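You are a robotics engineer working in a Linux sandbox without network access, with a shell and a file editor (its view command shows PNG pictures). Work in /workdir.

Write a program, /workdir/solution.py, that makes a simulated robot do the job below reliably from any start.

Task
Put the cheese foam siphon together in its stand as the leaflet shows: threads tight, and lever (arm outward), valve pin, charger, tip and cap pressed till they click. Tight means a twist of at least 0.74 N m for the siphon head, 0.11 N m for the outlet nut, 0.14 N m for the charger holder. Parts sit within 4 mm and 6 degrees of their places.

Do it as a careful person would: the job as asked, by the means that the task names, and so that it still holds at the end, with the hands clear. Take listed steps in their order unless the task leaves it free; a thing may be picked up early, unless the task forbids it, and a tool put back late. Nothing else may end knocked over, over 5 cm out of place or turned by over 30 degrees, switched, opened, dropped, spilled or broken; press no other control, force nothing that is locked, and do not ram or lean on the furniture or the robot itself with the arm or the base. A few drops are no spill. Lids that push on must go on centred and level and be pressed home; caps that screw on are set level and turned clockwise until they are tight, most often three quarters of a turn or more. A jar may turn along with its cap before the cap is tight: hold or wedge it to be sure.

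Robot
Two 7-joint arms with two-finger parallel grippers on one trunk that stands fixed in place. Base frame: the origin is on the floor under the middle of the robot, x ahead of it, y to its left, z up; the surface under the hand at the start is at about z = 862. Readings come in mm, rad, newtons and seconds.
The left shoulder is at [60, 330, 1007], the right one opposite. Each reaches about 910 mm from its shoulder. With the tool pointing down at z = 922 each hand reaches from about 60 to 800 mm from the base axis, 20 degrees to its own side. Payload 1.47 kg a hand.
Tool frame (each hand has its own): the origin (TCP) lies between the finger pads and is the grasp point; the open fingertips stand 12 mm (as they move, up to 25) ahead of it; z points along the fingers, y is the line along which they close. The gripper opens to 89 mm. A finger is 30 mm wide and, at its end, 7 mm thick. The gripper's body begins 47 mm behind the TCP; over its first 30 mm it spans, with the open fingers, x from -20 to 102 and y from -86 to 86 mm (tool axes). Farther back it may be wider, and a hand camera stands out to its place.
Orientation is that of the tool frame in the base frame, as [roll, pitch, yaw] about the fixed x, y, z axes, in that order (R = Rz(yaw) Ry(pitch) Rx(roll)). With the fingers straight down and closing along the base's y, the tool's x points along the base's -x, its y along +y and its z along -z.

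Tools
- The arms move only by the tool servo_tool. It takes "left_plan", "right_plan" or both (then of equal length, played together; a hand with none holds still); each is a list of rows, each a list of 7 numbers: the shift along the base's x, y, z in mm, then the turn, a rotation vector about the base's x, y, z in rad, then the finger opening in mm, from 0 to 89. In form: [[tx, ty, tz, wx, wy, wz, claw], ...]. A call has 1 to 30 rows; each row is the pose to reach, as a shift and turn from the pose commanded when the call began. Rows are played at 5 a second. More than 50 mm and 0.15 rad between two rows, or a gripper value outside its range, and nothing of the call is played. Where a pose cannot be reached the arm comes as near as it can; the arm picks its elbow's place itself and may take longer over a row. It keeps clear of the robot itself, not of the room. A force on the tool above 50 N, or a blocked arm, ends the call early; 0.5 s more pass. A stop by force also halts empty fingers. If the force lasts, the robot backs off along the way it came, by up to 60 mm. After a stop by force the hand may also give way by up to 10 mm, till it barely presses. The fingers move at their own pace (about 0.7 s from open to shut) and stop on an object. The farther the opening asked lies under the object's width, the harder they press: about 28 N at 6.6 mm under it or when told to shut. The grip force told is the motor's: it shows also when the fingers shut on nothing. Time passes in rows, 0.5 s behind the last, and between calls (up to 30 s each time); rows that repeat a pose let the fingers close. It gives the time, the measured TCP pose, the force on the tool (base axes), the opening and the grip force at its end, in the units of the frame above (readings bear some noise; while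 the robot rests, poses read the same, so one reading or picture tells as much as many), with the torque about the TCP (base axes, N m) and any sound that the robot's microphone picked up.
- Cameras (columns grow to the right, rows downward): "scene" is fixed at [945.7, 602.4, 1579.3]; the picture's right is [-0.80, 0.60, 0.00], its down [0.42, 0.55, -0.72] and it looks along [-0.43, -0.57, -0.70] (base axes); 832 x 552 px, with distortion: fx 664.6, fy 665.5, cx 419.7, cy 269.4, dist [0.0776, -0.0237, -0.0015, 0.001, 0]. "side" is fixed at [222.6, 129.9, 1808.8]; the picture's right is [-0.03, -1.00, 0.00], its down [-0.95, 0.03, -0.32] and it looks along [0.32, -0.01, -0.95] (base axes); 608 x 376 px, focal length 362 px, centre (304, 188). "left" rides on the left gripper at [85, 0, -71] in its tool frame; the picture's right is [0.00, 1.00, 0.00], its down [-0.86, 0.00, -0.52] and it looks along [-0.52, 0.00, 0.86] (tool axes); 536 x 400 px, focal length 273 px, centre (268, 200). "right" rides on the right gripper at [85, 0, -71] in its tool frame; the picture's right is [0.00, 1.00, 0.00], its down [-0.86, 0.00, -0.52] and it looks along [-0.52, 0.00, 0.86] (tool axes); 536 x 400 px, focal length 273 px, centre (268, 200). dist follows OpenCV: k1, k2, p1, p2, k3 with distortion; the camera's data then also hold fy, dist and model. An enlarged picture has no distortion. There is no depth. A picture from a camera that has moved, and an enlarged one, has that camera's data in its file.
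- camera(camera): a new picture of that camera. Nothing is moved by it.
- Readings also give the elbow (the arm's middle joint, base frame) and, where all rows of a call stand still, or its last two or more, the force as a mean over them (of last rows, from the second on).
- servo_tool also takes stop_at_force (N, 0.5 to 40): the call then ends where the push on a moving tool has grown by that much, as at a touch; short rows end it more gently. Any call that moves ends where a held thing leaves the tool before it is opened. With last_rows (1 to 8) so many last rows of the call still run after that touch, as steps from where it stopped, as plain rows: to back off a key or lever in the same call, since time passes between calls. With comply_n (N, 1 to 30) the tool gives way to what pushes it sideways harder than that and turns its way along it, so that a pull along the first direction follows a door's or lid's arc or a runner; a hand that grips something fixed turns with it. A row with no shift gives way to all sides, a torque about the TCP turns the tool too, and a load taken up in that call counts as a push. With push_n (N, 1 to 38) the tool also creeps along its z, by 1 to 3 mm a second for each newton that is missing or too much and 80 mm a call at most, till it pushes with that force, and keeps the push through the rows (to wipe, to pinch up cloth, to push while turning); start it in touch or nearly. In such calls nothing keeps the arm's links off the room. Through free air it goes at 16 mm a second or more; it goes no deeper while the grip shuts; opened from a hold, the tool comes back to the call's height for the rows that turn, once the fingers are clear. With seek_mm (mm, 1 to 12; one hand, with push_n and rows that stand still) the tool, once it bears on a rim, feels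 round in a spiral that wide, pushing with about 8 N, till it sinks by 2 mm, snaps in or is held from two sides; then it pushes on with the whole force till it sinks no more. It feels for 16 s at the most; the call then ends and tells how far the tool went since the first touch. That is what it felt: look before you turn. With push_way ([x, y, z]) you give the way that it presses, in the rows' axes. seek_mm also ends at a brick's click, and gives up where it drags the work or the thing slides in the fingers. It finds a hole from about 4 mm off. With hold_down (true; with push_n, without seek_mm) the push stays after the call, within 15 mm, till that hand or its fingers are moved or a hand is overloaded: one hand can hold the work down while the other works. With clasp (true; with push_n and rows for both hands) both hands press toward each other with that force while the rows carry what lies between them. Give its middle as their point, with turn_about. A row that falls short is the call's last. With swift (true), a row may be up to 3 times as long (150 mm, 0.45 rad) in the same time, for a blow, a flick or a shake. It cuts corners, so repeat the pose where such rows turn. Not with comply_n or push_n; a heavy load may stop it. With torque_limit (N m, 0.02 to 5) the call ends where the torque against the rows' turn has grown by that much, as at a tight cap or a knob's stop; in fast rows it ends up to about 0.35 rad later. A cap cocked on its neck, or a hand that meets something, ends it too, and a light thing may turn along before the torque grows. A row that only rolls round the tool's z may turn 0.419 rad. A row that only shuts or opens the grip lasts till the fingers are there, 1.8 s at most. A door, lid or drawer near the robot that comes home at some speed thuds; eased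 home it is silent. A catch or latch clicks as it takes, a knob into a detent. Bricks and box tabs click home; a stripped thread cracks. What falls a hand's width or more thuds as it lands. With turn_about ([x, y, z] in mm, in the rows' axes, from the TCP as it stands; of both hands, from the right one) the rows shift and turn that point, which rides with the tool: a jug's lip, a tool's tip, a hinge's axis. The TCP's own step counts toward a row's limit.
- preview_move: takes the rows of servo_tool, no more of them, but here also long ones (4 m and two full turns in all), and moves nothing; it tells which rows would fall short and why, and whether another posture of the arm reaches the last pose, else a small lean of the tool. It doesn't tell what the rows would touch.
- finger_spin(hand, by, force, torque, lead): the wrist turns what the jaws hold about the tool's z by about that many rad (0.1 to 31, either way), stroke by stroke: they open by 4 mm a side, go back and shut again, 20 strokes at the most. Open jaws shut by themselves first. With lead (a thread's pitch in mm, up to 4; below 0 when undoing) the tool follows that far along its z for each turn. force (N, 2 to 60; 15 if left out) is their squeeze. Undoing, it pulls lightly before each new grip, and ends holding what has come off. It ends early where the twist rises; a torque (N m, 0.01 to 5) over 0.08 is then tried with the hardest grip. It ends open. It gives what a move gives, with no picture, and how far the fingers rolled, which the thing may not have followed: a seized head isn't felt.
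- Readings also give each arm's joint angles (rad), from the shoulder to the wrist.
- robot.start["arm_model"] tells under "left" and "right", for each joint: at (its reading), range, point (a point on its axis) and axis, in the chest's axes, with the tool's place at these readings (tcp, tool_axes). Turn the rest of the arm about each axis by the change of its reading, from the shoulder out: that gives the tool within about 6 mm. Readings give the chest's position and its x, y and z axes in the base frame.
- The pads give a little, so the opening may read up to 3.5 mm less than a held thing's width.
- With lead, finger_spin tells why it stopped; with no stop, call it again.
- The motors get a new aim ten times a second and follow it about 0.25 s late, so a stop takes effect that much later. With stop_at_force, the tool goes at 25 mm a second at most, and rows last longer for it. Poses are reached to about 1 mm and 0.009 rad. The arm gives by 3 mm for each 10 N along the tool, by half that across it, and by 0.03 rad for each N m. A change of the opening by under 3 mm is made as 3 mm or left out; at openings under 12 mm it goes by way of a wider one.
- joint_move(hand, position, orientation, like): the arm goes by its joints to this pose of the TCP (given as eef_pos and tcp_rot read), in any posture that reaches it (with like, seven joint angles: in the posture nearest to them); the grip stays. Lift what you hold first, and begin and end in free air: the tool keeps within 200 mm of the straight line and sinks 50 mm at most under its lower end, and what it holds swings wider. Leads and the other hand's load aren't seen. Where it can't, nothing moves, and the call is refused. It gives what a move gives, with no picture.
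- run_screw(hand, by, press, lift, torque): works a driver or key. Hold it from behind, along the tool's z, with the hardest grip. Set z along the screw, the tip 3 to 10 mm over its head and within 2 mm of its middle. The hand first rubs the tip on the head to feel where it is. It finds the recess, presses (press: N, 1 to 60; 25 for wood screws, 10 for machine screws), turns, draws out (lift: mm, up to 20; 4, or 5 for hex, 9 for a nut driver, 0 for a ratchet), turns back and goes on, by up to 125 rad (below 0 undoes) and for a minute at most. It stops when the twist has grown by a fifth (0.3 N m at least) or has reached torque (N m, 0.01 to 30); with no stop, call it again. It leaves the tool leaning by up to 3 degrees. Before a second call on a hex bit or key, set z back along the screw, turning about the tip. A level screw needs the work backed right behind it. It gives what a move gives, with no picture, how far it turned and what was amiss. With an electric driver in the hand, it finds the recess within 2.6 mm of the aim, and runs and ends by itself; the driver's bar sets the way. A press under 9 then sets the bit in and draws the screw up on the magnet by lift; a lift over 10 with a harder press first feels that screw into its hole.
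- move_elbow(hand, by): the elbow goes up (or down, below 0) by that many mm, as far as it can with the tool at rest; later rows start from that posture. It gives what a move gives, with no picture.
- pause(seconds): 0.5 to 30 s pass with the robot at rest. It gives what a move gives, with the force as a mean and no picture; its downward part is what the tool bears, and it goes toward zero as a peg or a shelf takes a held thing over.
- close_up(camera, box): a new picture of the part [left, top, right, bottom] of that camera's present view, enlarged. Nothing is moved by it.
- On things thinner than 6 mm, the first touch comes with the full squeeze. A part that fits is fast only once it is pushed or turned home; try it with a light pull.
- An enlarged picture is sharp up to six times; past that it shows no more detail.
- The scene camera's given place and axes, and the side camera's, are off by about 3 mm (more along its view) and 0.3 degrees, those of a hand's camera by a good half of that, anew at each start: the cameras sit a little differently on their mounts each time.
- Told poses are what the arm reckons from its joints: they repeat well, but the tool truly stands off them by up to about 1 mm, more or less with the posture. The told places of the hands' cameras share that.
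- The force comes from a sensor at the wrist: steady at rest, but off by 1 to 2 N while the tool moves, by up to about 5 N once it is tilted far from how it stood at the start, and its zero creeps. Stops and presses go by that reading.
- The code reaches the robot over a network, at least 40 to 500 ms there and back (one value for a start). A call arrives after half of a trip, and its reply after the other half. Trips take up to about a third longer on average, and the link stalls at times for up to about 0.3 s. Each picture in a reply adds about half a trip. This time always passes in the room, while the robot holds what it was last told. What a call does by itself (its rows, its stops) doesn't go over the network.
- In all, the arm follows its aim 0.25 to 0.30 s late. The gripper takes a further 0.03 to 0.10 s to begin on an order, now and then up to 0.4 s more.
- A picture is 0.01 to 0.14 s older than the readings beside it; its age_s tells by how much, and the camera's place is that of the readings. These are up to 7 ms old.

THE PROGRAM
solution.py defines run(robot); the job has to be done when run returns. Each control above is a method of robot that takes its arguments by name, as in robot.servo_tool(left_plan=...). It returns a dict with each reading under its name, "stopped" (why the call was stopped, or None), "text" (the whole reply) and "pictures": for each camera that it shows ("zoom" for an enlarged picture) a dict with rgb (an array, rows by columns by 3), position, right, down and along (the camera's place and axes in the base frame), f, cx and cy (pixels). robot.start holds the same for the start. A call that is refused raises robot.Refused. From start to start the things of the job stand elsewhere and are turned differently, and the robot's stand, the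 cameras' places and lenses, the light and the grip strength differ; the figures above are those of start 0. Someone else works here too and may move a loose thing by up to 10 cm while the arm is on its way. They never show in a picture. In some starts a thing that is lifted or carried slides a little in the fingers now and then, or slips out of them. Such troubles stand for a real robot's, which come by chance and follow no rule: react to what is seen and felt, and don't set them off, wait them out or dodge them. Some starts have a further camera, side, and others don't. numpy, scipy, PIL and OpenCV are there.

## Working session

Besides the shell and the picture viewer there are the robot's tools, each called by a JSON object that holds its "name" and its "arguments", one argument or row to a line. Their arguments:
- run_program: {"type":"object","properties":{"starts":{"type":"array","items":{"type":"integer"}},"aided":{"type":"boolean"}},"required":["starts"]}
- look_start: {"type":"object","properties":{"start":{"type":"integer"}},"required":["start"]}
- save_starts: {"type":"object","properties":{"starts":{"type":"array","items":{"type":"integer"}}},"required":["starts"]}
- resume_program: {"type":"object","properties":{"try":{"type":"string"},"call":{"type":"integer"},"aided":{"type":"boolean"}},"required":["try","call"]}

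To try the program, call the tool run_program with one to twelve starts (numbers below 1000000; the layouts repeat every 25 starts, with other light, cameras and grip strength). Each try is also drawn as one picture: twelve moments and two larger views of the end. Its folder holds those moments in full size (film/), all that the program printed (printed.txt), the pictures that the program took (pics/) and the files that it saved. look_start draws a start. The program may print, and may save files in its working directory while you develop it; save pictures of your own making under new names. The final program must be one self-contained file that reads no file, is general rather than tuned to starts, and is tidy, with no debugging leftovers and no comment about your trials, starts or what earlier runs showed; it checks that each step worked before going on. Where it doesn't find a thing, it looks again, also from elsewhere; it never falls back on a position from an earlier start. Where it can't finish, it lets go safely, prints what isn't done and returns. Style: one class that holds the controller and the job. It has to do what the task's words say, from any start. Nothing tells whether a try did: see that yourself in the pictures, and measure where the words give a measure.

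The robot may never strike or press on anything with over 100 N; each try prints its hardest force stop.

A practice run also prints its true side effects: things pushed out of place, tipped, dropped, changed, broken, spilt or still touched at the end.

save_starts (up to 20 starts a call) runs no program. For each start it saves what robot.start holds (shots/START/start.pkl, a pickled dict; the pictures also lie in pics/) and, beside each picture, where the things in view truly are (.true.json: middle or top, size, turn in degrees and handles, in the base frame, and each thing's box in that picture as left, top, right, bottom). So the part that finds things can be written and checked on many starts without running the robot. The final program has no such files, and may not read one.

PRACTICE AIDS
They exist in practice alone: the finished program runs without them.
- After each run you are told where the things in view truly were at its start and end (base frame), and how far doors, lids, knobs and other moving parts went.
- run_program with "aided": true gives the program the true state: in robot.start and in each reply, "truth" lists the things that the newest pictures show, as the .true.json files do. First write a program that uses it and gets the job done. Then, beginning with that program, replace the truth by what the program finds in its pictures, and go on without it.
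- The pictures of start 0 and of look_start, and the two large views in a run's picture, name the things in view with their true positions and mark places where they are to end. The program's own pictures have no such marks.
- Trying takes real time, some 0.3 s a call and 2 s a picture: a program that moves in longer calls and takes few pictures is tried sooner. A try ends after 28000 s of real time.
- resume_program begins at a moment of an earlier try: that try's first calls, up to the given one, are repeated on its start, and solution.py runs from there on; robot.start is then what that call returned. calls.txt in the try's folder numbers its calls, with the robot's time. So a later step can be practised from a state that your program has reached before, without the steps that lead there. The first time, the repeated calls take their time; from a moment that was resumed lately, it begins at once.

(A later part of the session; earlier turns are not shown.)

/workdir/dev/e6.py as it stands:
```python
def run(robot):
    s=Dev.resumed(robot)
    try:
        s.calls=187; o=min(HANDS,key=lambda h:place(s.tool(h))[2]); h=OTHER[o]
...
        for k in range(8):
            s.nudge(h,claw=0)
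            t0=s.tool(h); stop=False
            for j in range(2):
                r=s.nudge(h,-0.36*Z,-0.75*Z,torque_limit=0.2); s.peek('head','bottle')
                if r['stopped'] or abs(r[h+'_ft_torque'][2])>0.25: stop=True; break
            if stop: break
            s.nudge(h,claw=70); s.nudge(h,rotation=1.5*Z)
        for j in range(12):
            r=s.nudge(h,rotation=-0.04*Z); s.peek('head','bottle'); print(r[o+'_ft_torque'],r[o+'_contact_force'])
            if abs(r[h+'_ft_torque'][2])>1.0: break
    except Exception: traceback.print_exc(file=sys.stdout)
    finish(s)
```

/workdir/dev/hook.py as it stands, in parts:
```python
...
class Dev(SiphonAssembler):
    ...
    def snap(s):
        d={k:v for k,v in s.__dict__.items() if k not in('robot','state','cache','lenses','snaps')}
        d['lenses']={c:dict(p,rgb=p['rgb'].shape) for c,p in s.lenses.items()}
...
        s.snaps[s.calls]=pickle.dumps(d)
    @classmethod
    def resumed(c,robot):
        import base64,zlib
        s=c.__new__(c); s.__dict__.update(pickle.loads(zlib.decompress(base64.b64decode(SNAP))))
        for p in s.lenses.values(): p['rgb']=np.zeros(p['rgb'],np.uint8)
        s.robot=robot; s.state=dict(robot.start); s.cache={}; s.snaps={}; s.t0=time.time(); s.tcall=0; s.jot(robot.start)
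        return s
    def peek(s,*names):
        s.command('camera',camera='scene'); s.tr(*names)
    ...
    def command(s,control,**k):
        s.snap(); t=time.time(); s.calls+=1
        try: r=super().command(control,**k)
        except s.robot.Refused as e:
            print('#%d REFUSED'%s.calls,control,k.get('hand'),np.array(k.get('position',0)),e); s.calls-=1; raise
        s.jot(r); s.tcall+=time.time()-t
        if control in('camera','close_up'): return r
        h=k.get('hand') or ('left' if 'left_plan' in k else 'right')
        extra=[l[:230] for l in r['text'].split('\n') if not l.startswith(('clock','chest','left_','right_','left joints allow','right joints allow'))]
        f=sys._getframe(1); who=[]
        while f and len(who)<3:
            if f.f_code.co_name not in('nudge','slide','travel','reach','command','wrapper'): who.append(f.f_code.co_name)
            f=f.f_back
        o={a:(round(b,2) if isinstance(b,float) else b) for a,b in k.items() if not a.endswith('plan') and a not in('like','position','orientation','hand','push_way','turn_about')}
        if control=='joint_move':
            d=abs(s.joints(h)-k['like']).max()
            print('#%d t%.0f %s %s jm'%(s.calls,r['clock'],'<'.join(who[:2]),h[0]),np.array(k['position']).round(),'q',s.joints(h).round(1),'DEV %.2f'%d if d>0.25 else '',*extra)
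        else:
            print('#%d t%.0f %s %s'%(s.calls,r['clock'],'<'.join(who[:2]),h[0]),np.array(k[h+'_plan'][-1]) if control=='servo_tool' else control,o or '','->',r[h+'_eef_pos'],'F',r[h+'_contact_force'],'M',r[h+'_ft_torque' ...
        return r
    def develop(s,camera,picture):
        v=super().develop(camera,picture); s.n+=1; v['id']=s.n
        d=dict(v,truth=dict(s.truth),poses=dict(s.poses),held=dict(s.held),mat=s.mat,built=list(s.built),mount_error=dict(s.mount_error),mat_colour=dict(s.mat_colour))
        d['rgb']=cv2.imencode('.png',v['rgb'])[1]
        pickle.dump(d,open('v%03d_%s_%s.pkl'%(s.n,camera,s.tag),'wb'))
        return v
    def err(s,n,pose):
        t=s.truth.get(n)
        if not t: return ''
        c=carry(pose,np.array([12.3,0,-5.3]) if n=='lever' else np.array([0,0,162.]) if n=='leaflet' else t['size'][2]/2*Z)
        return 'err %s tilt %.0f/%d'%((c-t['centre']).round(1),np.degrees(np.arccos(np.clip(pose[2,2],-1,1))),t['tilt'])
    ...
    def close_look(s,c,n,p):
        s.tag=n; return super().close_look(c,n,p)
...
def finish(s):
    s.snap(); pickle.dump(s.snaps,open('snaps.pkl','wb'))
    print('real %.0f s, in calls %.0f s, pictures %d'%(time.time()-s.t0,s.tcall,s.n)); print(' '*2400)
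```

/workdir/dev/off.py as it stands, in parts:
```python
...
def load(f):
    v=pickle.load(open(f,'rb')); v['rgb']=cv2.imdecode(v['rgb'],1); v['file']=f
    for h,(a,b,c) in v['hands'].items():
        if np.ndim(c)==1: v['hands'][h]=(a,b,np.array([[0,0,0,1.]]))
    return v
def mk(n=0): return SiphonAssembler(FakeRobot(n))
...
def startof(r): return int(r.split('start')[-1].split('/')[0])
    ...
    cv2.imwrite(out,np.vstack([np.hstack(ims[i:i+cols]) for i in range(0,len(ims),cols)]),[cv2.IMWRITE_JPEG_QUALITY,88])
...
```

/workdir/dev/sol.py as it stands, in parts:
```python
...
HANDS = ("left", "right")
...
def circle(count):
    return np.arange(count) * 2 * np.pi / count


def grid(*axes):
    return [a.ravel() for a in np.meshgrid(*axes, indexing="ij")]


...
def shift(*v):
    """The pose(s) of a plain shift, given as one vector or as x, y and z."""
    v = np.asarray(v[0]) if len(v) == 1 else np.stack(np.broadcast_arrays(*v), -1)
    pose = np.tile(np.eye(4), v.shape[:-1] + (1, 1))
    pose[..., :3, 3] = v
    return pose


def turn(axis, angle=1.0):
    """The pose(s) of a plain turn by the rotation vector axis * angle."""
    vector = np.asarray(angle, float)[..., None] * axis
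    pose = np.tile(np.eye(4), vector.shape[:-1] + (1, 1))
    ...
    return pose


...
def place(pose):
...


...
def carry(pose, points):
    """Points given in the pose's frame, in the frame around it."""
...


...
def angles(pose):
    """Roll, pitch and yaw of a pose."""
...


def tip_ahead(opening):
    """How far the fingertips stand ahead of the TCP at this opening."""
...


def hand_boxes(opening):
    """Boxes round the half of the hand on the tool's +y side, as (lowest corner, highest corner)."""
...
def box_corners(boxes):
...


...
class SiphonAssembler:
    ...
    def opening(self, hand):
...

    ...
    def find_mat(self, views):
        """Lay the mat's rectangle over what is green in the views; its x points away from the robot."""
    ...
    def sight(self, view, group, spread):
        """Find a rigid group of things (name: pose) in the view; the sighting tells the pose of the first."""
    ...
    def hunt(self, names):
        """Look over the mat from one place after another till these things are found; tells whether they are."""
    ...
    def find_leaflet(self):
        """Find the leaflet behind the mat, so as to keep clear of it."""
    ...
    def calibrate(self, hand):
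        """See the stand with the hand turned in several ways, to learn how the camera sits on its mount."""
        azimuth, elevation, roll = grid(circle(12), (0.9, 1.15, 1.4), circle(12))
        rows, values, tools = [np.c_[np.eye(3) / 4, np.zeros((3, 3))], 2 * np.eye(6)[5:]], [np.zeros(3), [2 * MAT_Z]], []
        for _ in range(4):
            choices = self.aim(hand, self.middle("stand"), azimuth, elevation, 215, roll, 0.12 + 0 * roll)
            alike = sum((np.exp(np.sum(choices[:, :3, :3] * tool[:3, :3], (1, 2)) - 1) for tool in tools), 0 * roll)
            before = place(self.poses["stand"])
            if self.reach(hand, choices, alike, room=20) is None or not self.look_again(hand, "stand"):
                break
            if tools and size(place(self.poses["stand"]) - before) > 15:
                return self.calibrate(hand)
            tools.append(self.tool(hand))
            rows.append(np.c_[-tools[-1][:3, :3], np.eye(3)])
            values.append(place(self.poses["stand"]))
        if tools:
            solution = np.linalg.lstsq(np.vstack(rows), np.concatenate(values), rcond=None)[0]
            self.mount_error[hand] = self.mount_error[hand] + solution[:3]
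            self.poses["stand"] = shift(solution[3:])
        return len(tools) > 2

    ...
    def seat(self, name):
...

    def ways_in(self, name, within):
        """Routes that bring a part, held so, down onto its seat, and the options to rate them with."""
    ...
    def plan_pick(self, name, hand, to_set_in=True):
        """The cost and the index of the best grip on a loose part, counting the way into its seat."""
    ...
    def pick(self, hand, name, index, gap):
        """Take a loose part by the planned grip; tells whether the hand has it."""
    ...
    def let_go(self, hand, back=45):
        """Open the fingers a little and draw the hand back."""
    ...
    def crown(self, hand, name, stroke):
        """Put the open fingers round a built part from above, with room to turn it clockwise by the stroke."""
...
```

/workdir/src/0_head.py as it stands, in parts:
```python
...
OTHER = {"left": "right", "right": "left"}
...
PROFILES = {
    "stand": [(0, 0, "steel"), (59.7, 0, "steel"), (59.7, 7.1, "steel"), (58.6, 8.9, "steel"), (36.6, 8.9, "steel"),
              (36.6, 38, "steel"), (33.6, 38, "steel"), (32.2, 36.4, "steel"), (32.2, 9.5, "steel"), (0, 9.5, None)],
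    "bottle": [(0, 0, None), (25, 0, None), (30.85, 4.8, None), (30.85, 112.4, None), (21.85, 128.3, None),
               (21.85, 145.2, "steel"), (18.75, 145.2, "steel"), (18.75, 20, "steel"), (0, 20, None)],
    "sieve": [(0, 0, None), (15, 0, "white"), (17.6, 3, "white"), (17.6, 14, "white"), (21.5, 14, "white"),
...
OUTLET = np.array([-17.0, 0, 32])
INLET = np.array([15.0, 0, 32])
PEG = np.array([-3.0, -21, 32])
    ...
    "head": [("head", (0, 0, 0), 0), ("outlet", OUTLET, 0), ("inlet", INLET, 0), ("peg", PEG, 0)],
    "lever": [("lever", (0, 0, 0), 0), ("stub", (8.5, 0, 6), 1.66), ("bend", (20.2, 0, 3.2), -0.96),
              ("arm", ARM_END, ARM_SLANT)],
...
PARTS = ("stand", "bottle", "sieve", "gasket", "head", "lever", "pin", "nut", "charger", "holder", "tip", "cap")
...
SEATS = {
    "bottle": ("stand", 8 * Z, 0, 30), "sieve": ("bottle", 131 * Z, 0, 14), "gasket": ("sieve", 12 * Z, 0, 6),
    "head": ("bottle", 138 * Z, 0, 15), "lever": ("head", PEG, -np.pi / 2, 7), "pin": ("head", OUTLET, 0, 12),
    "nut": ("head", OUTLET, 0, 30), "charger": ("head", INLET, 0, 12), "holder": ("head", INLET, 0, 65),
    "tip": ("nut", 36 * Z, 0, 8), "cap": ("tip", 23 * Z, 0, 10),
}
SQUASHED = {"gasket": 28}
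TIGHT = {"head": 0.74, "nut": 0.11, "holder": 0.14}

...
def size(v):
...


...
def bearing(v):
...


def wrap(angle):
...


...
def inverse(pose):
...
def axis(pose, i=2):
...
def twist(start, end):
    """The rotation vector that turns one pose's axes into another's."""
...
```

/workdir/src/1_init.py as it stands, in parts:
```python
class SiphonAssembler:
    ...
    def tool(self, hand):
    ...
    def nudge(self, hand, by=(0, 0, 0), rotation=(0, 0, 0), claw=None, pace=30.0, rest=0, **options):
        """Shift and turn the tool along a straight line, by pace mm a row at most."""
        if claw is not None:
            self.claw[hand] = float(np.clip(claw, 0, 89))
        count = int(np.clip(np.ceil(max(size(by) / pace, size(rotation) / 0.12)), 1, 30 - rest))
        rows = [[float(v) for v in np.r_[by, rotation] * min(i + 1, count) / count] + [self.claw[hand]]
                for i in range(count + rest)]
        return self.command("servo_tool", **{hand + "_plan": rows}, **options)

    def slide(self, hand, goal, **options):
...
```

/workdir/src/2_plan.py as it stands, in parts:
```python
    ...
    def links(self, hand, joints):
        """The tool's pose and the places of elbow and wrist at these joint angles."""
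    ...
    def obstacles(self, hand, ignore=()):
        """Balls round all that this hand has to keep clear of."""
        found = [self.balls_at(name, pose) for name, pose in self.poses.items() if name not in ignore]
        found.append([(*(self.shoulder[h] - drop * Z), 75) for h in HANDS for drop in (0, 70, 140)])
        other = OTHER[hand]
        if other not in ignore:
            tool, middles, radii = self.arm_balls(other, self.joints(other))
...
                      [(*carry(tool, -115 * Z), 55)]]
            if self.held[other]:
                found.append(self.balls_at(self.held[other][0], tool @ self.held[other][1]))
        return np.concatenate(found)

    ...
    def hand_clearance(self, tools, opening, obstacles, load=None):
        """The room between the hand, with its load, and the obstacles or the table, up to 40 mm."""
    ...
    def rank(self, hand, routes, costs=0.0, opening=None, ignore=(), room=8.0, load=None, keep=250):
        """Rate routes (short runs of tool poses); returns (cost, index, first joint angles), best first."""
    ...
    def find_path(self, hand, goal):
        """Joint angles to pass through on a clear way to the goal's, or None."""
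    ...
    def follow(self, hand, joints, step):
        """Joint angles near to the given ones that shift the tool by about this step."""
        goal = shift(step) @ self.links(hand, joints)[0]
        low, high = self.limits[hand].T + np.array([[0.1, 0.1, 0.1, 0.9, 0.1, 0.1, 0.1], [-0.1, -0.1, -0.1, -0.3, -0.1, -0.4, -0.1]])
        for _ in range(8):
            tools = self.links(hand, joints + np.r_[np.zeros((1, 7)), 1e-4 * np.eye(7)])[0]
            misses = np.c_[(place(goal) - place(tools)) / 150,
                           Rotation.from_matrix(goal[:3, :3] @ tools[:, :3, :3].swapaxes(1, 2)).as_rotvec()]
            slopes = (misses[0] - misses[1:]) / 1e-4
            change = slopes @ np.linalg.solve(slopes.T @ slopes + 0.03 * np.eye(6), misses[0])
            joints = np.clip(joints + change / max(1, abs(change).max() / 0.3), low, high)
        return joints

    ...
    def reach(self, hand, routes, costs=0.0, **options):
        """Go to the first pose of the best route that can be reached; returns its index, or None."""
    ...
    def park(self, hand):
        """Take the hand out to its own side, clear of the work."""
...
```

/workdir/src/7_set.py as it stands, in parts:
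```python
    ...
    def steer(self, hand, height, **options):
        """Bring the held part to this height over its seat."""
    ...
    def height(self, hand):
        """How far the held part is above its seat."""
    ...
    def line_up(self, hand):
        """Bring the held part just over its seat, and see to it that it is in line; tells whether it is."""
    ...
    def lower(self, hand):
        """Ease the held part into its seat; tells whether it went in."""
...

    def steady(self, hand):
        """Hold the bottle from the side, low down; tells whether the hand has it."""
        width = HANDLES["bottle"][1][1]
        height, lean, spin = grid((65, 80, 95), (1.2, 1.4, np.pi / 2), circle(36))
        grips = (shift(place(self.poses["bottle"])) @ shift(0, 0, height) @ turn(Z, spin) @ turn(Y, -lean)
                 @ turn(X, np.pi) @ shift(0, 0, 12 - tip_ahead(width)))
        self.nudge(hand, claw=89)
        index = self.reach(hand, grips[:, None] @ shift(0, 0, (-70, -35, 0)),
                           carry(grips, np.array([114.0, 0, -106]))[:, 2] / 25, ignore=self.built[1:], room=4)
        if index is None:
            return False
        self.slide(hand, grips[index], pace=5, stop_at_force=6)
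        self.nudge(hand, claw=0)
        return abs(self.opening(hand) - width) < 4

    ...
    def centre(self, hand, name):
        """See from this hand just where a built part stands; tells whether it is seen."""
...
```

```bash
cd /workdir && ls runs/009_start10/film | tail -4; grep -n 'steady' runs/009_start10/printed.txt | cut -c1-200; sed -n '/===== gasket/,/===== head/p' runs/009_start10/printed.txt | tr -s ' '| cut -c1-200 | sed -n '8,20p'
```

```text
08_181s.png
09_212s.png
10_252s.png
11_266s.png
166:#184 t259 steady<run r [ 0.  0.  0.  0.  0.  0. 89.]  -> [535.8, -15.1, 1021.5] F [-0.5, 0.9, 0.3] M [-0.08, -0.03, -0.05] w 88.8 g 0.1 (1s)
169:#185 t260 steady<run r jm [555.  23. 966.] q [ 0.2  0.9  0.   1.3  1.3  1.8 -2.2] 
170:#186 t264 steady<run r [-35.6   60.47   0.09  -0.    -0.     0.    89.  ] {'stop_at_force': 6} -> [520.1, 83.1, 965.6] F [-0.9, 0.9, 0.7] M [-0.08, -0.06, -0.06] w 88.8 g 0.2 (2s)
171:#187 t266 steady<run r [0. 0. 0. 0. 0. 0. 0.]  -> [520.5, 82.9, 965.8] F [1.6, 2.4, 0.7] M [-0.07, -0.09, -0.03] w 60.8 g 28.0 (5s)
172:steady True
#131 t183 pick<run l [ 0.09 -2.02 -27.62 -0. 0. 0.01 59. ] -> [405.3, -26.5, 914.4] F [0.0, 0.0, 0.2] M [0.0, 0.0, 0.0] w 58.9 g 0.1 (1s)
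 seen gasket v51 worth 0.82 score 0.82 shown 1.00 [405.3 -27.2 868.4] err [-0.7 -1.2 1.4] tilt 0/0
#133 t184 pick<run l [ 0.02 -0.74 -4.45 0. 0. -0. 59. ] -> [405.4, -27.6, 910.7] F [-0.3, 0.1, 0.3] M [-0.01, -0.04, 0.0] w 58.9 g 0.1 (1s)
#134 t185 pick<run l [ -0.08 0.36 -17.75 0. -0. -0. 59. ] {'stop_at_force': 6} -> [405.7, -26.9, 893.0] F [-0.4, 0.4, 0.5] M [-0.06, -0.06, -0.01] w 58.9 g 0.1 (1s)
#135 t187 pick<run l [-0.38 -0.34 -3.05 0. -0. -0. 59. ] {'stop_at_force': 5} -> [405.9, -27.4, 889.1] F [-0.1, -0.1, 0.1] M [0.02, -0.01, 0.0] w 58.9 g 0.1 (1s)
#136 t188 pick<run l [ 0. 0. 0. 0. 0. 0. 39.] -> [405.8, -27.4, 889.3] F [-0.1, -0.1, 0.4] M [0.02, -0.01, 0.0] w 38.7 g 0.9 (1s)
#137 t190 pick<run l [ 0. -0. 60. 0. 0. 0. 39.] -> [404.8, -27.4, 949.7] F [0.0, 0.0, -0.2] M [0.0, -0.01, -0.01] w 39.2 g 0.3 (2s)
#138 t191 line_up<run l jm [ 471. 23. 1087.] q [ 0.7 0.1 -0. 1.5 0. 1.5 -0. ] 
#139 t192 line_up<run l jm [ 517. 91. 1085.] q [ 0.6 0.1 -0.1 1.5 0. 1.5 -0.1] 
#140 t193 steer<line_up l [ -0.25 -0.07 -28.22 0. -0. -0. 39. ] -> [516.5, 90.6, 1057.0] F [-0.1, -0.1, 0.0] M [0.01, -0.02, -0.01] w 39.2 g 1.0 (2s)
#142 t197 observe<gather r jm [ 342. 30. 1020.] q [ 1.3 -0.2 0.1 2.6 -1.8 1.2 1.7] 
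#143 t198 observe<gather r jm [ 420. 43. 1010.] q [ 1.1 -0.1 -0. 2.5 -2. 1.1 1.7] 
#145 t202 observe<gather r jm [ 268. -231. 913.] q [ 0.7 -0.3 0. 2.5 -0.3 1.5 0.1] 
```

```bash
cd /workdir && python3 - <<'E'
p='src/2_plan.py'; s=open(p).read()
s=s.replace('''            corners = box_corners(hand_boxes(self.opening(other)))
            points = carry(tool, np.r_[corners, corners * (1, -1, 1)])
            found += [np.c_[middles, radii], np.c_[points, np.full(len(points), 6)],''','''            points = np.concatenate([np.column_stack(grid(*np.linspace(*box, 3).T))
                                     for box in hand_boxes(self.opening(other))])
            points = carry(tool, np.r_[points, points * (1, -1, 1)])
            found += [np.c_[middles, radii], np.c_[points, np.full(len(points), 4)],''')
open(p,'w').write(s)
p='dev/hook.py'; s=open(p).read()
if "d['state']" not in s:
    s=s.replace("        s.snaps[s.calls]=","        d['state']={k:v for k,v in s.state.items() if k.startswith(HANDS)}\n        s.snaps[s.calls]=")
    open(p,'w').write(s)
p='dev/off.py'; s=open(p).read()
if 'def at(' not in s:
    s+='''def at(run,call):
    s=mk(startof(run)); d=pickle.loads(pickle.load(open('/workdir/runs/%s/snaps.pkl'%run,'rb'))[call]); d.pop('lenses')
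    s.__dict__.update(d); return s
'''
    open(p,'w').write(s)
p='dev/e6.py'; s=open(p).read()
s=s.replace("print('crown',s.crown(h,'head',2.0),place(s.poses['head']))","assert s.crown(h,'head',1.5)").replace("range(4)","range(2)").replace("-0.24*Z,-0.5*Z","-0.36*Z,-0.75*Z").replace("2.0*Z","1.5*Z").replace("range(5)","range(8)")
open(p,'w').write(s)
E
dev/mk e6 009_start10 188; cat > tmp/q.py <<'E'
import sys; sys.path.insert(0,'dev')
from off import *
s=at('009_start10',188)
for h,q,w in(('right',[0.2,0.9,0,1.3,1.3,1.8,-2.2],61),('left',[0.6,0.1,-0.1,1.5,0,1.5,-0.1],70)):
    s.state[h+'_joint angles']=q; T=s.links(h,np.array(q))[0]
    if h=='right': T=shift(520.5,82.9,965.8)@turn(Z,np.arctan2(60.47,-35.6))@turn(Y,-np.pi/2)@turn(X,np.pi)
    s.state[h+'_eef_pos']=place(T); s.state[h+'_tcp_rot']=angles(T); s.state[h+'_gripper_width']=w
grips=shift(place(s.poses['head'])+(5+tip_ahead(58))*Z)@turn(Z,circle(24))@turn(X,np.pi)
for st in (2,1.5,1):
    steps=shift(0,0,(-50,0,0,0,0))@turn(Z,st*np.array([0,0,.35,.7,1.05]))
    print(st,sorted({int(r[1]) for r in s.rank('left',grips[:,None]@steps,ignore=('head','bottle'),room=1)}))
print(s.hand_clearance(grips,70,s.obstacles('left',('head','bottle'))).round())
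E
python3 tmp/q.py
```

```text
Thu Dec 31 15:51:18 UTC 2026
2 [0, 1, 2, 3, 4, 5, 6, 7, 8, 9, 10, 18, 19, 20, 21, 22, 23]
1.5 [0, 1, 2, 3, 4, 5, 6, 7, 8, 9, 10, 16, 17, 18, 19, 20, 21, 22, 23]
1 [0, 1, 2, 3, 4, 5, 6, 7, 8, 9, 10, 14, 15, 16, 17, 18, 19, 20, 21, 22, 23]
[13. 14. 14. 14. 13. 14. 14. 13. 14. 14. 14. 14. 13. 14. 14. 14. 13. 14. 14. 13. 14. 14. 14. 14.]
```

```bash
cd /workdir && grep 'l jm' runs/009_start10/printed.txt | tail -2; cat >> tmp/q.py <<'E'
v=load(sorted(glob.glob('runs/009_start10/v*pkl'))[-1]); print(v['hands']['left'][0])
steps=shift(0,0,(-50,0,0,0,0))@turn(Z,2*np.array([0,0,.35,.7,1.05]))
R=s.rank('left',grips[:,None]@steps,ignore=('head','bottle'),room=1)
for c,i,q in R[:12:2]: print(c,i,np.round(q,1),s.find_path('left',q))
E
python3 tmp/q.py; python3 -c "
import pickle;d=pickle.load(open('runs/010_start10/snaps.pkl','rb'));print(list(d)[:3]); e=pickle.loads(d[187]); print(e['held'],e['built'],e['shoulder'])"; cat runs/010_start10/calls.txt | sed -n '185,192p'
```

```text
#167 t233 line_up<run l jm [ 568.  188. 1088.] q [ 0.2  0.2  0.1  1.5 -0.   1.5 -0. ] 
#168 t234 line_up<run l jm [ 516.   91. 1089.] q [ 0.5  0.1  0.   1.5 -0.   1.5 -0. ] 
2 [0, 1, 2, 3, 4, 5, 6, 7, 8, 9, 10, 18, 19, 20, 21, 22, 23]
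1.5 [0, 1, 2, 3, 4, 5, 6, 7, 8, 9, 10, 16, 17, 18, 19, 20, 21, 22, 23]
1 [0, 1, 2, 3, 4, 5, 6, 7, 8, 9, 10, 14, 15, 16, 17, 18, 19, 20, 21, 22, 23]
[13. 14. 14. 14. 13. 14. 14. 13. 14. 14. 14. 14. 13. 14. 14. 14. 13. 14. 14. 13. 14. 14. 14. 14.]
[[   0.86   -0.51    0.    516.  ]
 [  -0.51   -0.86    0.     91.1 ]
 [   0.     -0.     -1.   1061.5 ]
 [   0.      0.      0.      1.  ]]
0.08745858461518878 22 [ 0.5  0.1 -0.   1.5  0.   1.5 -0. ] [array([ 0.48,  0.13, -0.  ,  1.54,  0.  ,  1.47, -0.04])]
0.10961474130706213 23 [ 0.5  0.1 -0.   1.5  0.   1.5  0.2] [array([ 0.48,  0.13, -0.  ,  1.54,  0.  ,  1.47,  0.22])]
0.16973729404646304 1 [ 0.5  0.1 -0.   1.5  0.   1.5  0.7] [array([ 0.48,  0.13, -0.  ,  1.54,  0.  ,  1.47,  0.74])]
0.231389478979423 3 [ 0.5  0.1 -0.   1.5  0.   1.5  1.3] [array([ 0.48,  0.13, -0.  ,  1.54,  0.  ,  1.47,  1.27])]
0.2938729913758002 5 [ 0.5  0.1 -0.   1.5 -0.   1.5  1.8] [array([ 0.48,  0.13, -0.  ,  1.54, -0.  ,  1.47,  1.79])]
0.30502463263834956 22 [ 1.5  0.3 -1.2  1.5  0.3  1.5 -0.2] [array([ 1.  ,  0.27, -0.67,  1.23,  0.19,  1.73, -0.19]), array([ 1.5 ,  0.3 , -1.21,  1.54,  0.28,  1.5 , -0.24])]
[187, 188, 189]
{'left': None, 'right': None} ['stand', 'bottle', 'sieve', 'gasket', 'head'] {'left': array([  60.,  330., 1007.]), 'right': array([  60., -330., 1007.])}
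185 261.6 s servo_tool
186 263.4 s servo_tool
187 263.6 s camera
188 265.2 s servo_tool
189 266.7 s servo_tool
190 268.4 s servo_tool
191 268.6 s camera
192 270.5 s servo_tool
```

View /workdir/runs/009_start10/film/11_266s.png

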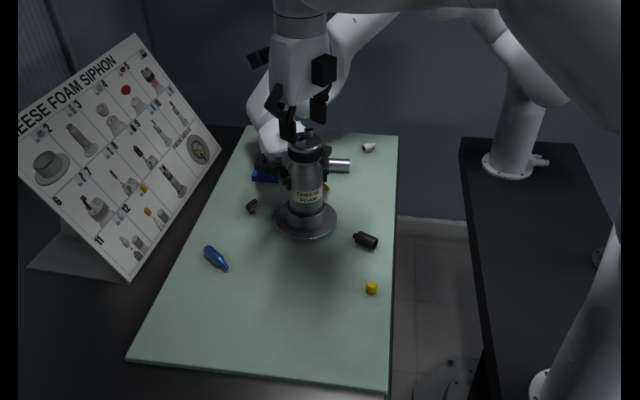

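```bash
cd /workdir && sed -i "s/assert s.crown(h,'head',1.5)/print(s.tool(o),s.joints(o),s.tool(h),s.joints(h)); assert s.crown(h,'head',1.5)/" dev/e6.py && dev/mk e6 009_start10 188
```

```text
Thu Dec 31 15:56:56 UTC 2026
```

{"name": "resume_program", "arguments": {
  "try": "009_start10",
  "call": 187,
  "aided": true
}}

```text
start 10: the program ran to its end; ended at 377 s after 85 calls; force stops 0; side effects: siphon bottle is still touched; picture: runs/011_start10/film.png
truly, at the start (base frame, mm): siphon stand middle [517.0, 92.0, 881.0], turned -167.0 degrees; siphon bottle middle [485.0, 235.0, 934.0], turned -145.0 degrees; neck sieve middle [493.0, 366.0, 871.0], turned 92.0 degrees; head gasket middle [406.0, -26.0, 867.0], turned 19.0 degrees; siphon head middle [587.0, 298.0, 884.0], turned 101.0 degrees; siphon lever middle [627.0, 72.0, 868.0], turned 152.0 degrees; brass valve pin middle [496.0, -17.0, 866.0], turned -142.0 degrees; outlet nut middle [401.0, 141.0, 873.0], turned 65.0 degrees; gas charger middle [652.0, 220.0, 871.0], turned 141.0 degrees; charger holder middle [489.0, -83.0, 875.0], turned 3.0 degrees; foam tip middle [414.0, -172.0, 871.0], turned -139.0 degrees; tip cap middle [382.0, 250.0, 871.0], turned 14.0 degrees; small drying block middle [623.0, -100.0, 878.0], turned -90.0 degrees
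truly, at the end (base frame, mm): siphon stand middle [517.0, 92.0, 881.0], turned -167.0 degrees; siphon bottle middle [515.0, 92.0, 943.0], turned -160.0 degrees; head gasket middle [437.0, 16.0, 867.0], turned -92.0 degrees; siphon head middle [515.0, 92.0, 1027.0], turned 106.0 degrees; siphon lever middle [627.0, 72.0, 868.0], turned 152.0 degrees; brass valve pin middle [496.0, -17.0, 866.0], turned -142.0 degrees; outlet nut middle [401.0, 141.0, 873.0], turned 65.0 degrees; gas charger middle [652.0, 220.0, 871.0], turned 141.0 degrees; charger holder middle [489.0, -83.0, 875.0], turned 3.0 degrees; foam tip middle [414.0, -172.0, 871.0], turned -139.0 degrees; tip cap middle [382.0, 250.0, 871.0], turned 14.0 degrees; small drying block middle [623.0, -100.0, 878.0], turned -90.0 degrees; leaflet middle [866.0, 65.0, 983.0], turned -94.0 degrees
lt 0 [870.0, 1015.0]
[-0.11, -0.17, -0.04] [2.7, 1.8, 0.9]
real 364 s, in calls 363 s, pictures 60
```

```bash
cd /workdir && cat runs/011_start10/printed.txt | tr -s ' ' | cut -c1-230 | head -80
```

```text
[[ 0. 0.87 -0.5 520.4 ]
 [ -0. 0.5 0.87 83.2 ]
 [ 1. -0. 0. 965.9 ]
 [ 0. 0. 0. 1. ]] [ 0.24 0.8 0.1 1.46 1.38 1.69 -2.27] [[ 0.86 -0.51 -0. 517.3 ]
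 [ -0.51 -0.86 0. 91.9 ]
 [ -0. 0. -1. 1082.7 ]
 [ 0. 0. 0. 1. ]] [ 0.46 0.13 0.02 1.55 -0. 1.46 -0.05]
#188 t265 crown<run l [ 0. 0. 0. 0. 0. 0. 70.] -> [517.4, 92.0, 1082.7] F [0.1, -0.1, 0.0] M [0.01, 0.01, 0.0] w 71.2 g 0.1 (4s)
#189 t266 crown<run l jm [ 516. 91. 1085.] q [ 0.5 0.1 0. 1.5 -0. 1.5 0.2] 
#190 t268 crown<run l [ -0.43 -0.24 -20.07 -0. -0. 0. 70. ] -> [515.9, 91.2, 1065.0] F [0.1, -0.1, 0.0] M [0.02, 0.01, -0.01] w 71.2 g 0.1 (3s)
#192 t270 crown<run l [ 0.47 -0.14 -30.07 -0. -0. 0. 70. ] {'stop_at_force': 6} -> [516.5, 90.5, 1035.5] F [0.2, -0.2, 0.0] M [0.02, 0.02, 0.0] w 71.2 g 0.1 (5s)
#193 t272 run<<module> l [0. 0. 0. 0. 0. 0. 0.] -> [516.9, 91.1, 1035.2] F [0.1, -0.1, 0.0] M [0.04, 0.03, -0.02] w 57.9 g 28.3 (5s)
#194 t274 run<<module> l [-0. -0. -0.36 -0. -0. -0.75 0. ] {'torque_limit': 0.2} -> [516.6, 89.9, 1034.8] F [-1.4, -1.3, 0.5] M [0.05, 0.1, 0.04] w 57.9 g 27.6 (8s)
 truth head [515.0, 92.0, 1032.0] yaw 31.0 tilt 0 [1010.0, 1054.0]
 truth bottle [515.0, 92.0, 943.0] yaw -159.0 tilt 0 [870.0, 1015.0]
#196 t277 run<<module> l [-0. -0. -0.36 -0. -0. -0.75 0. ] {'torque_limit': 0.2} -> [515.1, 89.9, 1034.3] F [-4.6, -1.6, 1.0] M [0.13, 0.07, 0.05] w 57.9 g 27.8 (8s)
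 truth head [516.0, 92.0, 1032.0] yaw -12.0 tilt 0 [1010.0, 1054.0]
 truth bottle [516.0, 92.0, 943.0] yaw -159.0 tilt 0 [870.0, 1015.0]
#198 t278 run<<module> l [ 0. 0. 0. 0. 0. 0. 70.] -> [515.1, 90.0, 1034.3] F [0.1, -0.2, 0.0] M [0.02, 0.02, -0.01] w 69.6 g 0.0 (5s)
#199 t282 run<<module> l [ 0. 0. 0. 0. 0. 1.5 70. ] -> [517.1, 90.2, 1033.8] F [0.0, 0.0, 0.0] M [0.0, 0.01, -0.02] w 69.6 g 0.0 (7s)
#200 t283 run<<module> l [0. 0. 0. 0. 0. 0. 0.] -> [517.0, 91.0, 1034.4] F [0.6, -0.1, 0.0] M [0.03, 0.03, 0.02] w 57.9 g 27.7 (4s)
#201 t286 run<<module> l [-0. -0. -0.36 -0. -0. -0.75 0. ] {'torque_limit': 0.2} -> [516.3, 89.9, 1033.9] F [0.5, -2.0, 0.2] M [0.07, 0.02, 0.0] w 57.9 g 28.4 (8s)
 truth head [515.0, 92.0, 1031.0] yaw -55.0 tilt 0 [1009.0, 1054.0]
 truth bottle [515.0, 92.0, 943.0] yaw -159.0 tilt 0 [870.0, 1015.0]
#203 t288 run<<module> l [-0. -0. -0.36 -0. -0. -0.75 0. ] {'torque_limit': 0.2} -> [515.0, 89.5, 1033.4] F [-4.6, -1.5, 1.4] M [-0.12, 0.19, 0.06] w 57.9 g 28.0 (8s)
 truth head [516.0, 92.0, 1031.0] yaw -98.0 tilt 0 [1009.0, 1053.0]
 truth bottle [516.0, 92.0, 942.0] yaw -160.0 tilt 0 [870.0, 1015.0]
#205 t290 run<<module> l [ 0. 0. 0. 0. 0. 0. 70.] -> [515.0, 89.5, 1033.4] F [-0.1, -0.1, -0.1] M [0.02, -0.01, 0.0] w 70.4 g 0.1 (6s)
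#206 t294 run<<module> l [ 0. 0. 0. 0. 0. 1.5 70. ] -> [516.9, 90.4, 1033.0] F [0.0, -0.1, 0.1] M [0.02, 0.01, -0.01] w 70.4 g 0.1 (9s)
#207 t295 run<<module> l [0. 0. 0. 0. 0. 0. 0.] -> [517.3, 90.7, 1033.9] F [-0.9, 0.8, 3.4] M [0.06, 0.09, -0.01] w 57.6 g 28.0 (5s)
#208 t297 run<<module> l [-0. -0. -0.36 -0. -0. -0.75 0. ] {'torque_limit': 0.2} -> [516.1, 90.1, 1033.6] F [-0.1, -1.0, 2.6] M [0.09, 0.04, 0.05] w 57.6 g 28.2 (8s)
 truth head [515.0, 92.0, 1031.0] yaw -141.0 tilt 0 [1009.0, 1053.0]
 truth bottle [515.0, 92.0, 943.0] yaw -160.0 tilt 0 [870.0, 1015.0]
#210 t300 run<<module> l [-0. -0. -0.36 -0. -0. -0.75 0. ] {'torque_limit': 0.2} -> [515.4, 89.7, 1033.1] F [-3.9, -1.2, 3.2] M [-0.09, -0.08, 0.0] w 57.6 g 28.1 (9s)
 truth head [516.0, 92.0, 1030.0] yaw 176.0 tilt 0 [1008.0, 1052.0]
 truth bottle [516.0, 92.0, 943.0] yaw -160.0 tilt 0 [870.0, 1015.0]
#212 t302 run<<module> l [ 0. 0. 0. 0. 0. 0. 70.] -> [515.3, 89.7, 1032.9] F [-0.1, -0.3, 0.0] M [0.04, -0.01, 0.0] w 70.1 g 0.0 (6s)
#213 t305 run<<module> l [ 0. 0. 0. 0. 0. 1.5 70. ] -> [516.4, 91.3, 1032.5] F [0.0, -0.1, -0.1] M [0.02, 0.0, -0.01] w 70.1 g 0.2 (8s)
#214 t306 run<<module> l [0. 0. 0. 0. 0. 0. 0.] -> [516.6, 91.2, 1032.6] F [-0.2, 0.3, 0.0] M [-0.16, -0.09, -0.05] w 56.8 g 27.7 (6s)
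#215 t308 run<<module> l [-0. -0. -0.36 -0. -0. -0.75 0. ] {'torque_limit': 0.2} -> [516.6, 90.0, 1032.1] F [-2.4, -0.6, 0.5] M [0.08, 0.1, 0.02] w 56.8 g 27.8 (9s)
 truth head [516.0, 91.0, 1030.0] yaw 133.0 tilt 0 [1008.0, 1052.0]
 truth bottle [516.0, 92.0, 943.0] yaw -160.0 tilt 0 [870.0, 1015.0]
#217 t311 run<<module> l [-0. -0. -0.36 -0. -0. -0.75 0. ] {'torque_limit': 0.2} -> [515.5, 90.2, 1031.7] F [-2.9, -1.7, 0.3] M [-0.03, 0.21, 0.06] w 56.8 g 28.4 (10s)
 truth head [516.0, 92.0, 1030.0] yaw 90.0 tilt 0 [1008.0, 1052.0]
 truth bottle [516.0, 92.0, 943.0] yaw -160.0 tilt 0 [870.0, 1015.0]
#219 t312 run<<module> l [ 0. 0. 0. 0. 0. 0. 70.] -> [516.9, 90.8, 1031.6] F [0.0, -0.1, -0.2] M [0.01, 0.0, -0.01] w 69.6 g 0.0 (4s)
#220 t316 run<<module> l [ 0. 0. 0. 0. 0. 1.5 70. ] -> [516.9, 90.8, 1031.5] F [0.0, -0.3, 0.0] M [0.04, 0.0, -0.01] w 69.6 g 0.1 (10s)
#221 t318 run<<module> l [0. 0. 0. 0. 0. 0. 0.] -> [517.1, 90.9, 1031.5] F [-0.2, -0.2, 0.2] M [0.04, 0.01, -0.01] w 57.3 g 27.6 (6s)
#222 t320 run<<module> l [-0. -0. -0.36 -0. -0. -0.75 0. ] {'torque_limit': 0.2} -> [516.3, 90.1, 1031.2] F [-0.8, -1.5, -0.1] M [0.03, -0.05, 0.02] w 57.3 g 27.5 (8s)
 truth head [515.0, 92.0, 1029.0] yaw 47.0 tilt 0 [1007.0, 1051.0]
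 truth bottle [515.0, 92.0, 943.0] yaw -160.0 tilt 0 [870.0, 1015.0]
#224 t322 run<<module> l [-0. -0. -0.36 -0. -0. -0.75 0. ] {'torque_limit': 0.2} -> [515.0, 90.0, 1030.6] F [-3.2, -2.0, 0.3] M [0.24, 0.18, 0.06] w 57.3 g 27.2 (8s)
 truth head [516.0, 92.0, 1029.0] yaw 4.0 tilt 0 [1007.0, 1051.0]
 truth bottle [516.0, 92.0, 942.0] yaw -160.0 tilt 0 [870.0, 1015.0]
#226 t324 run<<module> l [ 0. 0. 0. 0. 0. 0. 70.] -> [516.8, 90.4, 1030.6] F [0.0, -0.2, 0.0] M [0.04, 0.0, 0.0] w 70.1 g 0.0 (4s)
#227 t327 run<<module> l [ 0. 0. 0. 0. 0. 1.5 70. ] -> [516.6, 90.1, 1030.8] F [-0.1, -0.3, 0.1] M [0.04, 0.0, -0.02] w 70.1 g 0.1 (9s)
#228 t329 run<<module> l [0. 0. 0. 0. 0. 0. 0.] -> [517.0, 90.7, 1031.1] F [-0.1, 0.1, 0.2] M [0.03, -0.02, -0.06] w 57.6 g 27.7 (7s)
#229 t331 run<<module> l [-0. -0. -0.36 -0. -0. -0.75 0. ] {'torque_limit': 0.2} -> [516.1, 90.3, 1030.7] F [0.0, -2.3, 0.2] M [0.09, 0.07, 0.05] w 57.6 g 27.5 (8s)
 truth head [515.0, 92.0, 1029.0] yaw -39.0 tilt 0 [1006.0, 1051.0]
 truth bottle [515.0, 92.0, 943.0] yaw -160.0 tilt 0 [870.0, 1015.0]
#231 t333 run<<module> l [-0. -0. -0.36 -0. -0. -0.75 0. ] {'torque_limit': 0.2} -> [515.2, 90.2, 1030.2] F [-3.5, -1.5, 1.1] M [0.23, 0.02, 0.04] w 57.6 g 27.8 (8s)
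 truth head [516.0, 92.0, 1028.0] yaw -82.0 tilt 0 [1006.0, 1050.0]
 truth bottle [516.0, 92.0, 943.0] yaw -160.0 tilt 0 [870.0, 1015.0]
#233 t336 run<<module> l [ 0. 0. 0. 0. 0. 0. 70.] -> [515.2, 90.2, 1030.1] F [0.1, -0.3, 0.0] M [0.04, 0.0, -0.01] w 69.6 g 0.1 (6s)
#234 t339 run<<module> l [ 0. 0. 0. 0. 0. 1.5 70. ] -> [516.6, 90.5, 1029.8] F [0.0, 0.0, 0.0] M [0.02, 0.02, 0.0] w 69.6 g 0.1 (9s)
#235 t341 run<<module> l [0. 0. 0. 0. 0. 0. 0.] -> [516.7, 91.0, 1030.3] F [-0.3, 0.0, 0.2] M [0.01, 0.0, -0.02] w 57.6 g 27.8 (5s)
#236 t343 run<<module> l [-0. -0. -0.36 -0. -0. -0.75 0. ] {'torque_limit': 0.2} -> [516.2, 90.3, 1029.8] F [0.1, -1.5, 0.0] M [0.01, -0.03, -0.03] w 57.6 g 28.1 (7s)
 truth head [515.0, 92.0, 1028.0] yaw -125.0 tilt 0 [1006.0, 1050.0]
 truth bottle [516.0, 92.0, 943.0] yaw -160.0 tilt 0 [870.0, 1015.0]
#238 t345 run<<module> l [-0. -0. -0.36 -0. -0. -0.75 0. ] {'torque_limit': 0.2} -> [515.7, 89.7, 1029.5] F [-3.7, -0.4, 0.6] M [0.17, 0.08, 0.05] w 57.6 g 27.5 (8s)
 truth head [516.0, 91.0, 1027.0] yaw -168.0 tilt 0 [1005.0, 1050.0]
 truth bottle [516.0, 92.0, 943.0] yaw -160.0 tilt 0 [870.0, 1015.0]
#240 t348 run<<module> l [ 0. 0. 0. 0. 0. 0. 70.] -> [515.5, 89.9, 1029.4] F [-0.1, -0.3, 0.0] M [0.04, -0.01, -0.01] w 70.1 g 0.1 (6s)
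#241 t351 run<<module> l [ 0. 0. 0. 0. 0. 1.5 70. ] -> [516.6, 90.6, 1029.3] F [0.0, -0.2, 0.0] M [0.02, 0.0, -0.01] w 70.1 g 0.1 (9s)
#242 t353 run<<module> l [0. 0. 0. 0. 0. 0. 0.] -> [516.8, 90.9, 1029.4] F [-0.1, 0.0, 0.3] M [0.0, 0.05, -0.06] w 57.9 g 28.2 (4s)
#243 t355 run<<module> l [-0. -0. -0.36 -0. -0. -0.75 0. ] {'torque_limit': 0.2} -> [516.2, 90.2, 1029.0] F [-0.3, -1.0, 0.0] M [0.06, 0.01, -0.02] w 57.9 g 28.3 (6s)
 truth head [515.0, 92.0, 1027.0] yaw 149.0 tilt 0 [1005.0, 1049.0]
 truth bottle [516.0, 92.0, 943.0] yaw -160.0 tilt 0 [870.0, 1015.0]
#245 t357 run<<module> l [-0. -0. -0.36 -0. -0. -0.75 0. ] {'torque_limit': 0.2} -> [515.7, 90.0, 1028.3] F [-3.2, -1.5, 0.6] M [0.07, 0.07, 0.05] w 57.9 g 27.5 (7s)
 truth head [516.0, 92.0, 1027.0] yaw 106.0 tilt 0 [1005.0, 1049.0]
```

```bash
cd /workdir && grep '^#' runs/011_start10/printed.txt | tr -s ' ' | cut -c1-200 | tail -4; python3 - <<'E'
p='src/7_set.py'; s=open(p).read()
i=s.index('    def steady(self'); rest=s[i:]; open(p,'w').write(s[:i])
rest='''    # ------------------------------------------------------------------ screwing and pressing

'''+rest+'''    def torque(self, hand):
        return self.state[hand + "_ft_torque"][2]

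    def wind(self, hand, name):
        """Turn the part between the fingers clockwise, stroke by stroke, till it is tight; tells whether it is."""
        start, gap = self.tool(hand), self.opening(hand)
        for _ in range(14):
            idle = self.torque(hand)
            self.nudge(hand, claw=0)
            reply = self.nudge(hand, -0.5 * Z, -STROKE * Z, torque_limit=max(0.3 * TIGHT[name], 0.08))
            if reply["stopped"] or self.torque(hand) - idle > 0.08:
                for _ in range(15):
                    if self.torque(hand) - idle > 1.25 * TIGHT[name] + 0.05:
                        return True
                    self.nudge(hand, rotation=-0.03 * Z)
            self.nudge(hand, claw=gap)
            self.nudge(hand, rotation=twist(self.tool(hand), start) * Z)
        return False

    def read_turn(self, hand):
        """See from this hand how the head's bosses stand; tells whether they are seen."""
        pose = self.poses.pop("head")
        view = self.close_look(hand, "head", pose)
        spread = np.diag([1.5, 1.5, 0.5, 0.002, 0.002, 0.1])
        best = max((self.sight(view, {"bosses": pose @ spin}, spread) for spin in turn(Z, circle(24))),
                   key=lambda sighting: sighting["score"])
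        self.poses["head"] = pose @ turn(twist(pose, best["pose"]) * Z)
        return best["score"] > 0.3

    def turn_siphon(self, hand, angle):
        """Turn head and bottle in the stand with this hand; tells whether they stand as wanted."""
        count = int(np.ceil(abs(angle) / 2))
        if not self.crown(hand, "head", -angle / count):
            return False
        gap = self.opening(hand)
        for stroke in range(count):
            if stroke:
                self.nudge(hand, rotation=-angle / count * Z)
            self.nudge(hand, claw=0)
            self.nudge(hand, rotation=angle / count * Z)
            self.nudge(hand, claw=gap)
        self.poses["head"] = self.poses["head"] @ turn(Z, angle)
        self.nudge(hand, 55 * Z)
        return self.read_turn(hand)

    def best_turn(self, hand, within):
        """How far to turn the siphon so that this hand can set the lever on, and the outlet is easy to get at."""
        routes, options = self.ways_in("lever", within)
        head = self.poses["head"]
        outlet_away = np.cos(bearing(-axis(head, 0)) + circle(24) - bearing(place(head)))
        ranked = self.rank(hand, routes, 0.5 * outlet_away + 0.4 * (circle(24) > 0), **options)
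        return wrap(circle(24)[ranked[0][1]])

    def press(self, name):
        """Press a part home from above with shut fingers."""
        top = place(self.seat(name)) + (PROFILES[name][-1][1] + tip_ahead(0)) * Z
        spin, aside = grid(circle(24), (0, -8, 8))
        tools = shift(top) @ turn(Z, spin) @ turn(X, np.pi) @ shift(aside, 0, 0)
        routes = shift(0, 0, (45, 0)) @ tools[:, None]
        options = {"costs": abs(aside) / 30, "opening": 0, "ignore": (name, *HANDS), "room": 1}
        hand = min(HANDS, key=lambda hand: min(self.rank(hand, routes, **options), default=[np.inf])[0])
        self.park(OTHER[hand])
        self.nudge(hand, claw=0)
        index = self.reach(hand, routes, **options)
        if index is None:
            return False
        before = place(self.seat(name))
        self.centre(hand, "head")
        goal = shift(place(self.seat(name)) - before) @ tools[index]
        self.slide(hand, shift((SEATS[name][3] + 2) * Z) @ goal, pace=5, stop_at_force=5)
        reply = self.slide(hand, shift(-12 * Z) @ goal, pace=1.2, stop_at_force=35)
        self.nudge(hand, 45 * Z)
        return "click" in reply["text"]

'''
open('src/8_fasten.py','w').write(rest)
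p='src/0_head.py'; s=open(p).read()
s=s.replace('''TIGHT = {''','''STROKE = 1.5
TIGHT = {''').replace('''    "lever": [("lever", (0''','''    "bosses": [("outlet", OUTLET, 0), ("inlet", INLET, 0), ("peg", PEG, 0)],
    "lever": [("lever", (0''')
open(p,'w').write(s)
p='src/1_init.py'; s=open(p).read()
s=s.replace('''        count = int(np.clip(np.ceil(max(size(by) / pace, size(rotation) / 0.12)), 1, 30 - rest))
''','''        count = int(np.clip(np.ceil(max(size(by) / pace, size(rotation) / 0.14)), 1, 30 - rest))
''')
open(p,'w').write(s)
p='dev/hook.py'; s=open(p).read()
i=s.index("            print('#%d t%.0f %s %s'%(s.calls,r['clock'],'<'.join(who[:2]),h[0]),np.array(k[h+'_plan']"); j=s.index('\n',i)
s=s[:i]+'''            F=lambda v,d=1:','.join('%g'%(round(float(x),d)+0) for x in v)
            row=k[h+'_plan'][-1] if control=='servo_tool' else None
            print('#%d t%.0f %s %s'%(s.calls,r['clock'],'<'.join(who[:2]),h[0]),'%s r%.2f c%.0f'%(F(row[:3]),size(np.array(row[3:6])),row[6]) if row else control,*['%s=%s'%(a[:4],b) for a,b in o.items()],'->',F(r[h+'_eef_pos']),'F',F(r[h+'_contact_force']),'M',F(r[h+'_ft_torque'],2),'w%g g%.0f'%(r[h+'_gripper_width'],r[h+'_grasp_force']),'(%.0fs)'%(time.time()-t),*[e.replace('the force on the tool changed by as much as was asked','touch').replace("; the commanded pose now lies on the row's line, as far along as the tool got",'') for e in extra])'''+s[j:]
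open(p,'w').write(s)
E
cat > dev/e5.py <<'E'
def steps(s,names):
        for name in names:
            print('=====',name)
            for k in range(3):
                c,i,g,h=min(((*s.plan_pick(name,h),h) for h in HANDS),key=lambda p:p[0])
                if name=='lever':
                    a=s.best_turn(h,inverse(s.grips(name,s.poses[name])[0][i])@s.poses[name]); print('turn',a)
                    if a:
                        n=min(HANDS,key=lambda h:size(s.shoulder[h]-place(s.poses['head']))); s.park(OTHER[n]); print(s.turn_siphon(n,a),np.degrees(bearing(axis(s.poses['head'],0)))); s.peek('head','bottle')
                if s.pick(h,name,i,g): break
            for k in range(3):
                print('line',s.line_up(h))
                ok=s.lower(h); print('lower',ok,s.height(h)); s.peek(name)
                if ok: break
                s.steer(h,SEATS[name][3]+12)
            click=False
            if name in('pin','charger','tip','cap'):
                r=s.nudge(h,-(s.height(h)+3)*Z,pace=0.8,stop_at_force=30); s.peek(name); click='click' in r['text']
            s.let_go(h); s.peek(name)
            s.poses[name]=s.seat(name)@turn(Z,bearing(axis(s.poses[name],0))-bearing(axis(s.seat(name),0))); s.built.append(name)
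            if name in('pin','charger','tip','cap','lever') and not click: print('press',s.press(name)); s.peek(name,'head')
            if name in TIGHT:
                n=min(HANDS,key=lambda h:size(s.shoulder[h]-place(s.poses['head']))); s.park(n)
                assert s.steady(OTHER[n]); assert s.crown(n,name,STROKE+.3); s.peek(name,'head','bottle')
                print('wind',s.wind(n,name)); s.peek(name,'head','bottle')
                s.let_go(n,55); s.let_go(OTHER[n],70)
                if name=='head': print(s.read_turn(n),np.degrees(bearing(axis(s.poses['head'],0))))
def run(robot):
    s=Dev.resumed(robot) if 'SNAP' in globals() else Dev(robot)
    try:
        if not s.built:
            views=[s.develop(c,p) for c,p in robot.start['pictures'].items()]
            s.find_mat([v for v in views if v['camera']!='side'])
            print('hunt',s.hunt(("stand","block","bottle","head","sieve","gasket","holder","charger","cap","pin","nut","tip","lever")))
            s.find_leaflet()
            for h in HANDS:
                s.park(OTHER[h]); print('calib',s.calibrate(h),s.mount_error[h],s.err('stand',s.poses['stand']))
            s.built=['stand']
        steps(s,PARTS[len(s.built):])
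        for h in HANDS: s.park(h)
    except Exception: traceback.print_exc(file=sys.stdout)
    finish(s)
E
dev/mk e5
```

```text
#265 t373 run<<module> l [ 0. 0. 0. -0. -0. -0.04 70. ] -> [517.2, 91.1, 1028.2] F [0.1, -0.2, 0.1] M [0.04, 0.01, -0.01] w 70.4 g 0.1 (3s)
#267 t374 run<<module> l [ 0. 0. 0. -0. -0. -0.04 70. ] -> [517.3, 91.1, 1028.1] F [0.1, -0.3, 0.2] M [0.04, 0.0, -0.01] w 70.4 g 0.0 (2s)
#269 t375 run<<module> l [ 0. 0. 0. -0. -0. -0.04 70. ] -> [516.9, 91.3, 1028.2] F [0.0, -0.3, 0.2] M [0.05, 0.0, -0.01] w 70.4 g 0.0 (2s)
#271 t376 run<<module> l [ 0. 0. 0. -0. -0. -0.04 70. ] -> [517.1, 91.3, 1028.3] F [-0.1, -0.1, 0.0] M [0.02, -0.02, -0.01] w 70.4 g 0.0 (3s)
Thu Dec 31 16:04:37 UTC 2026
```

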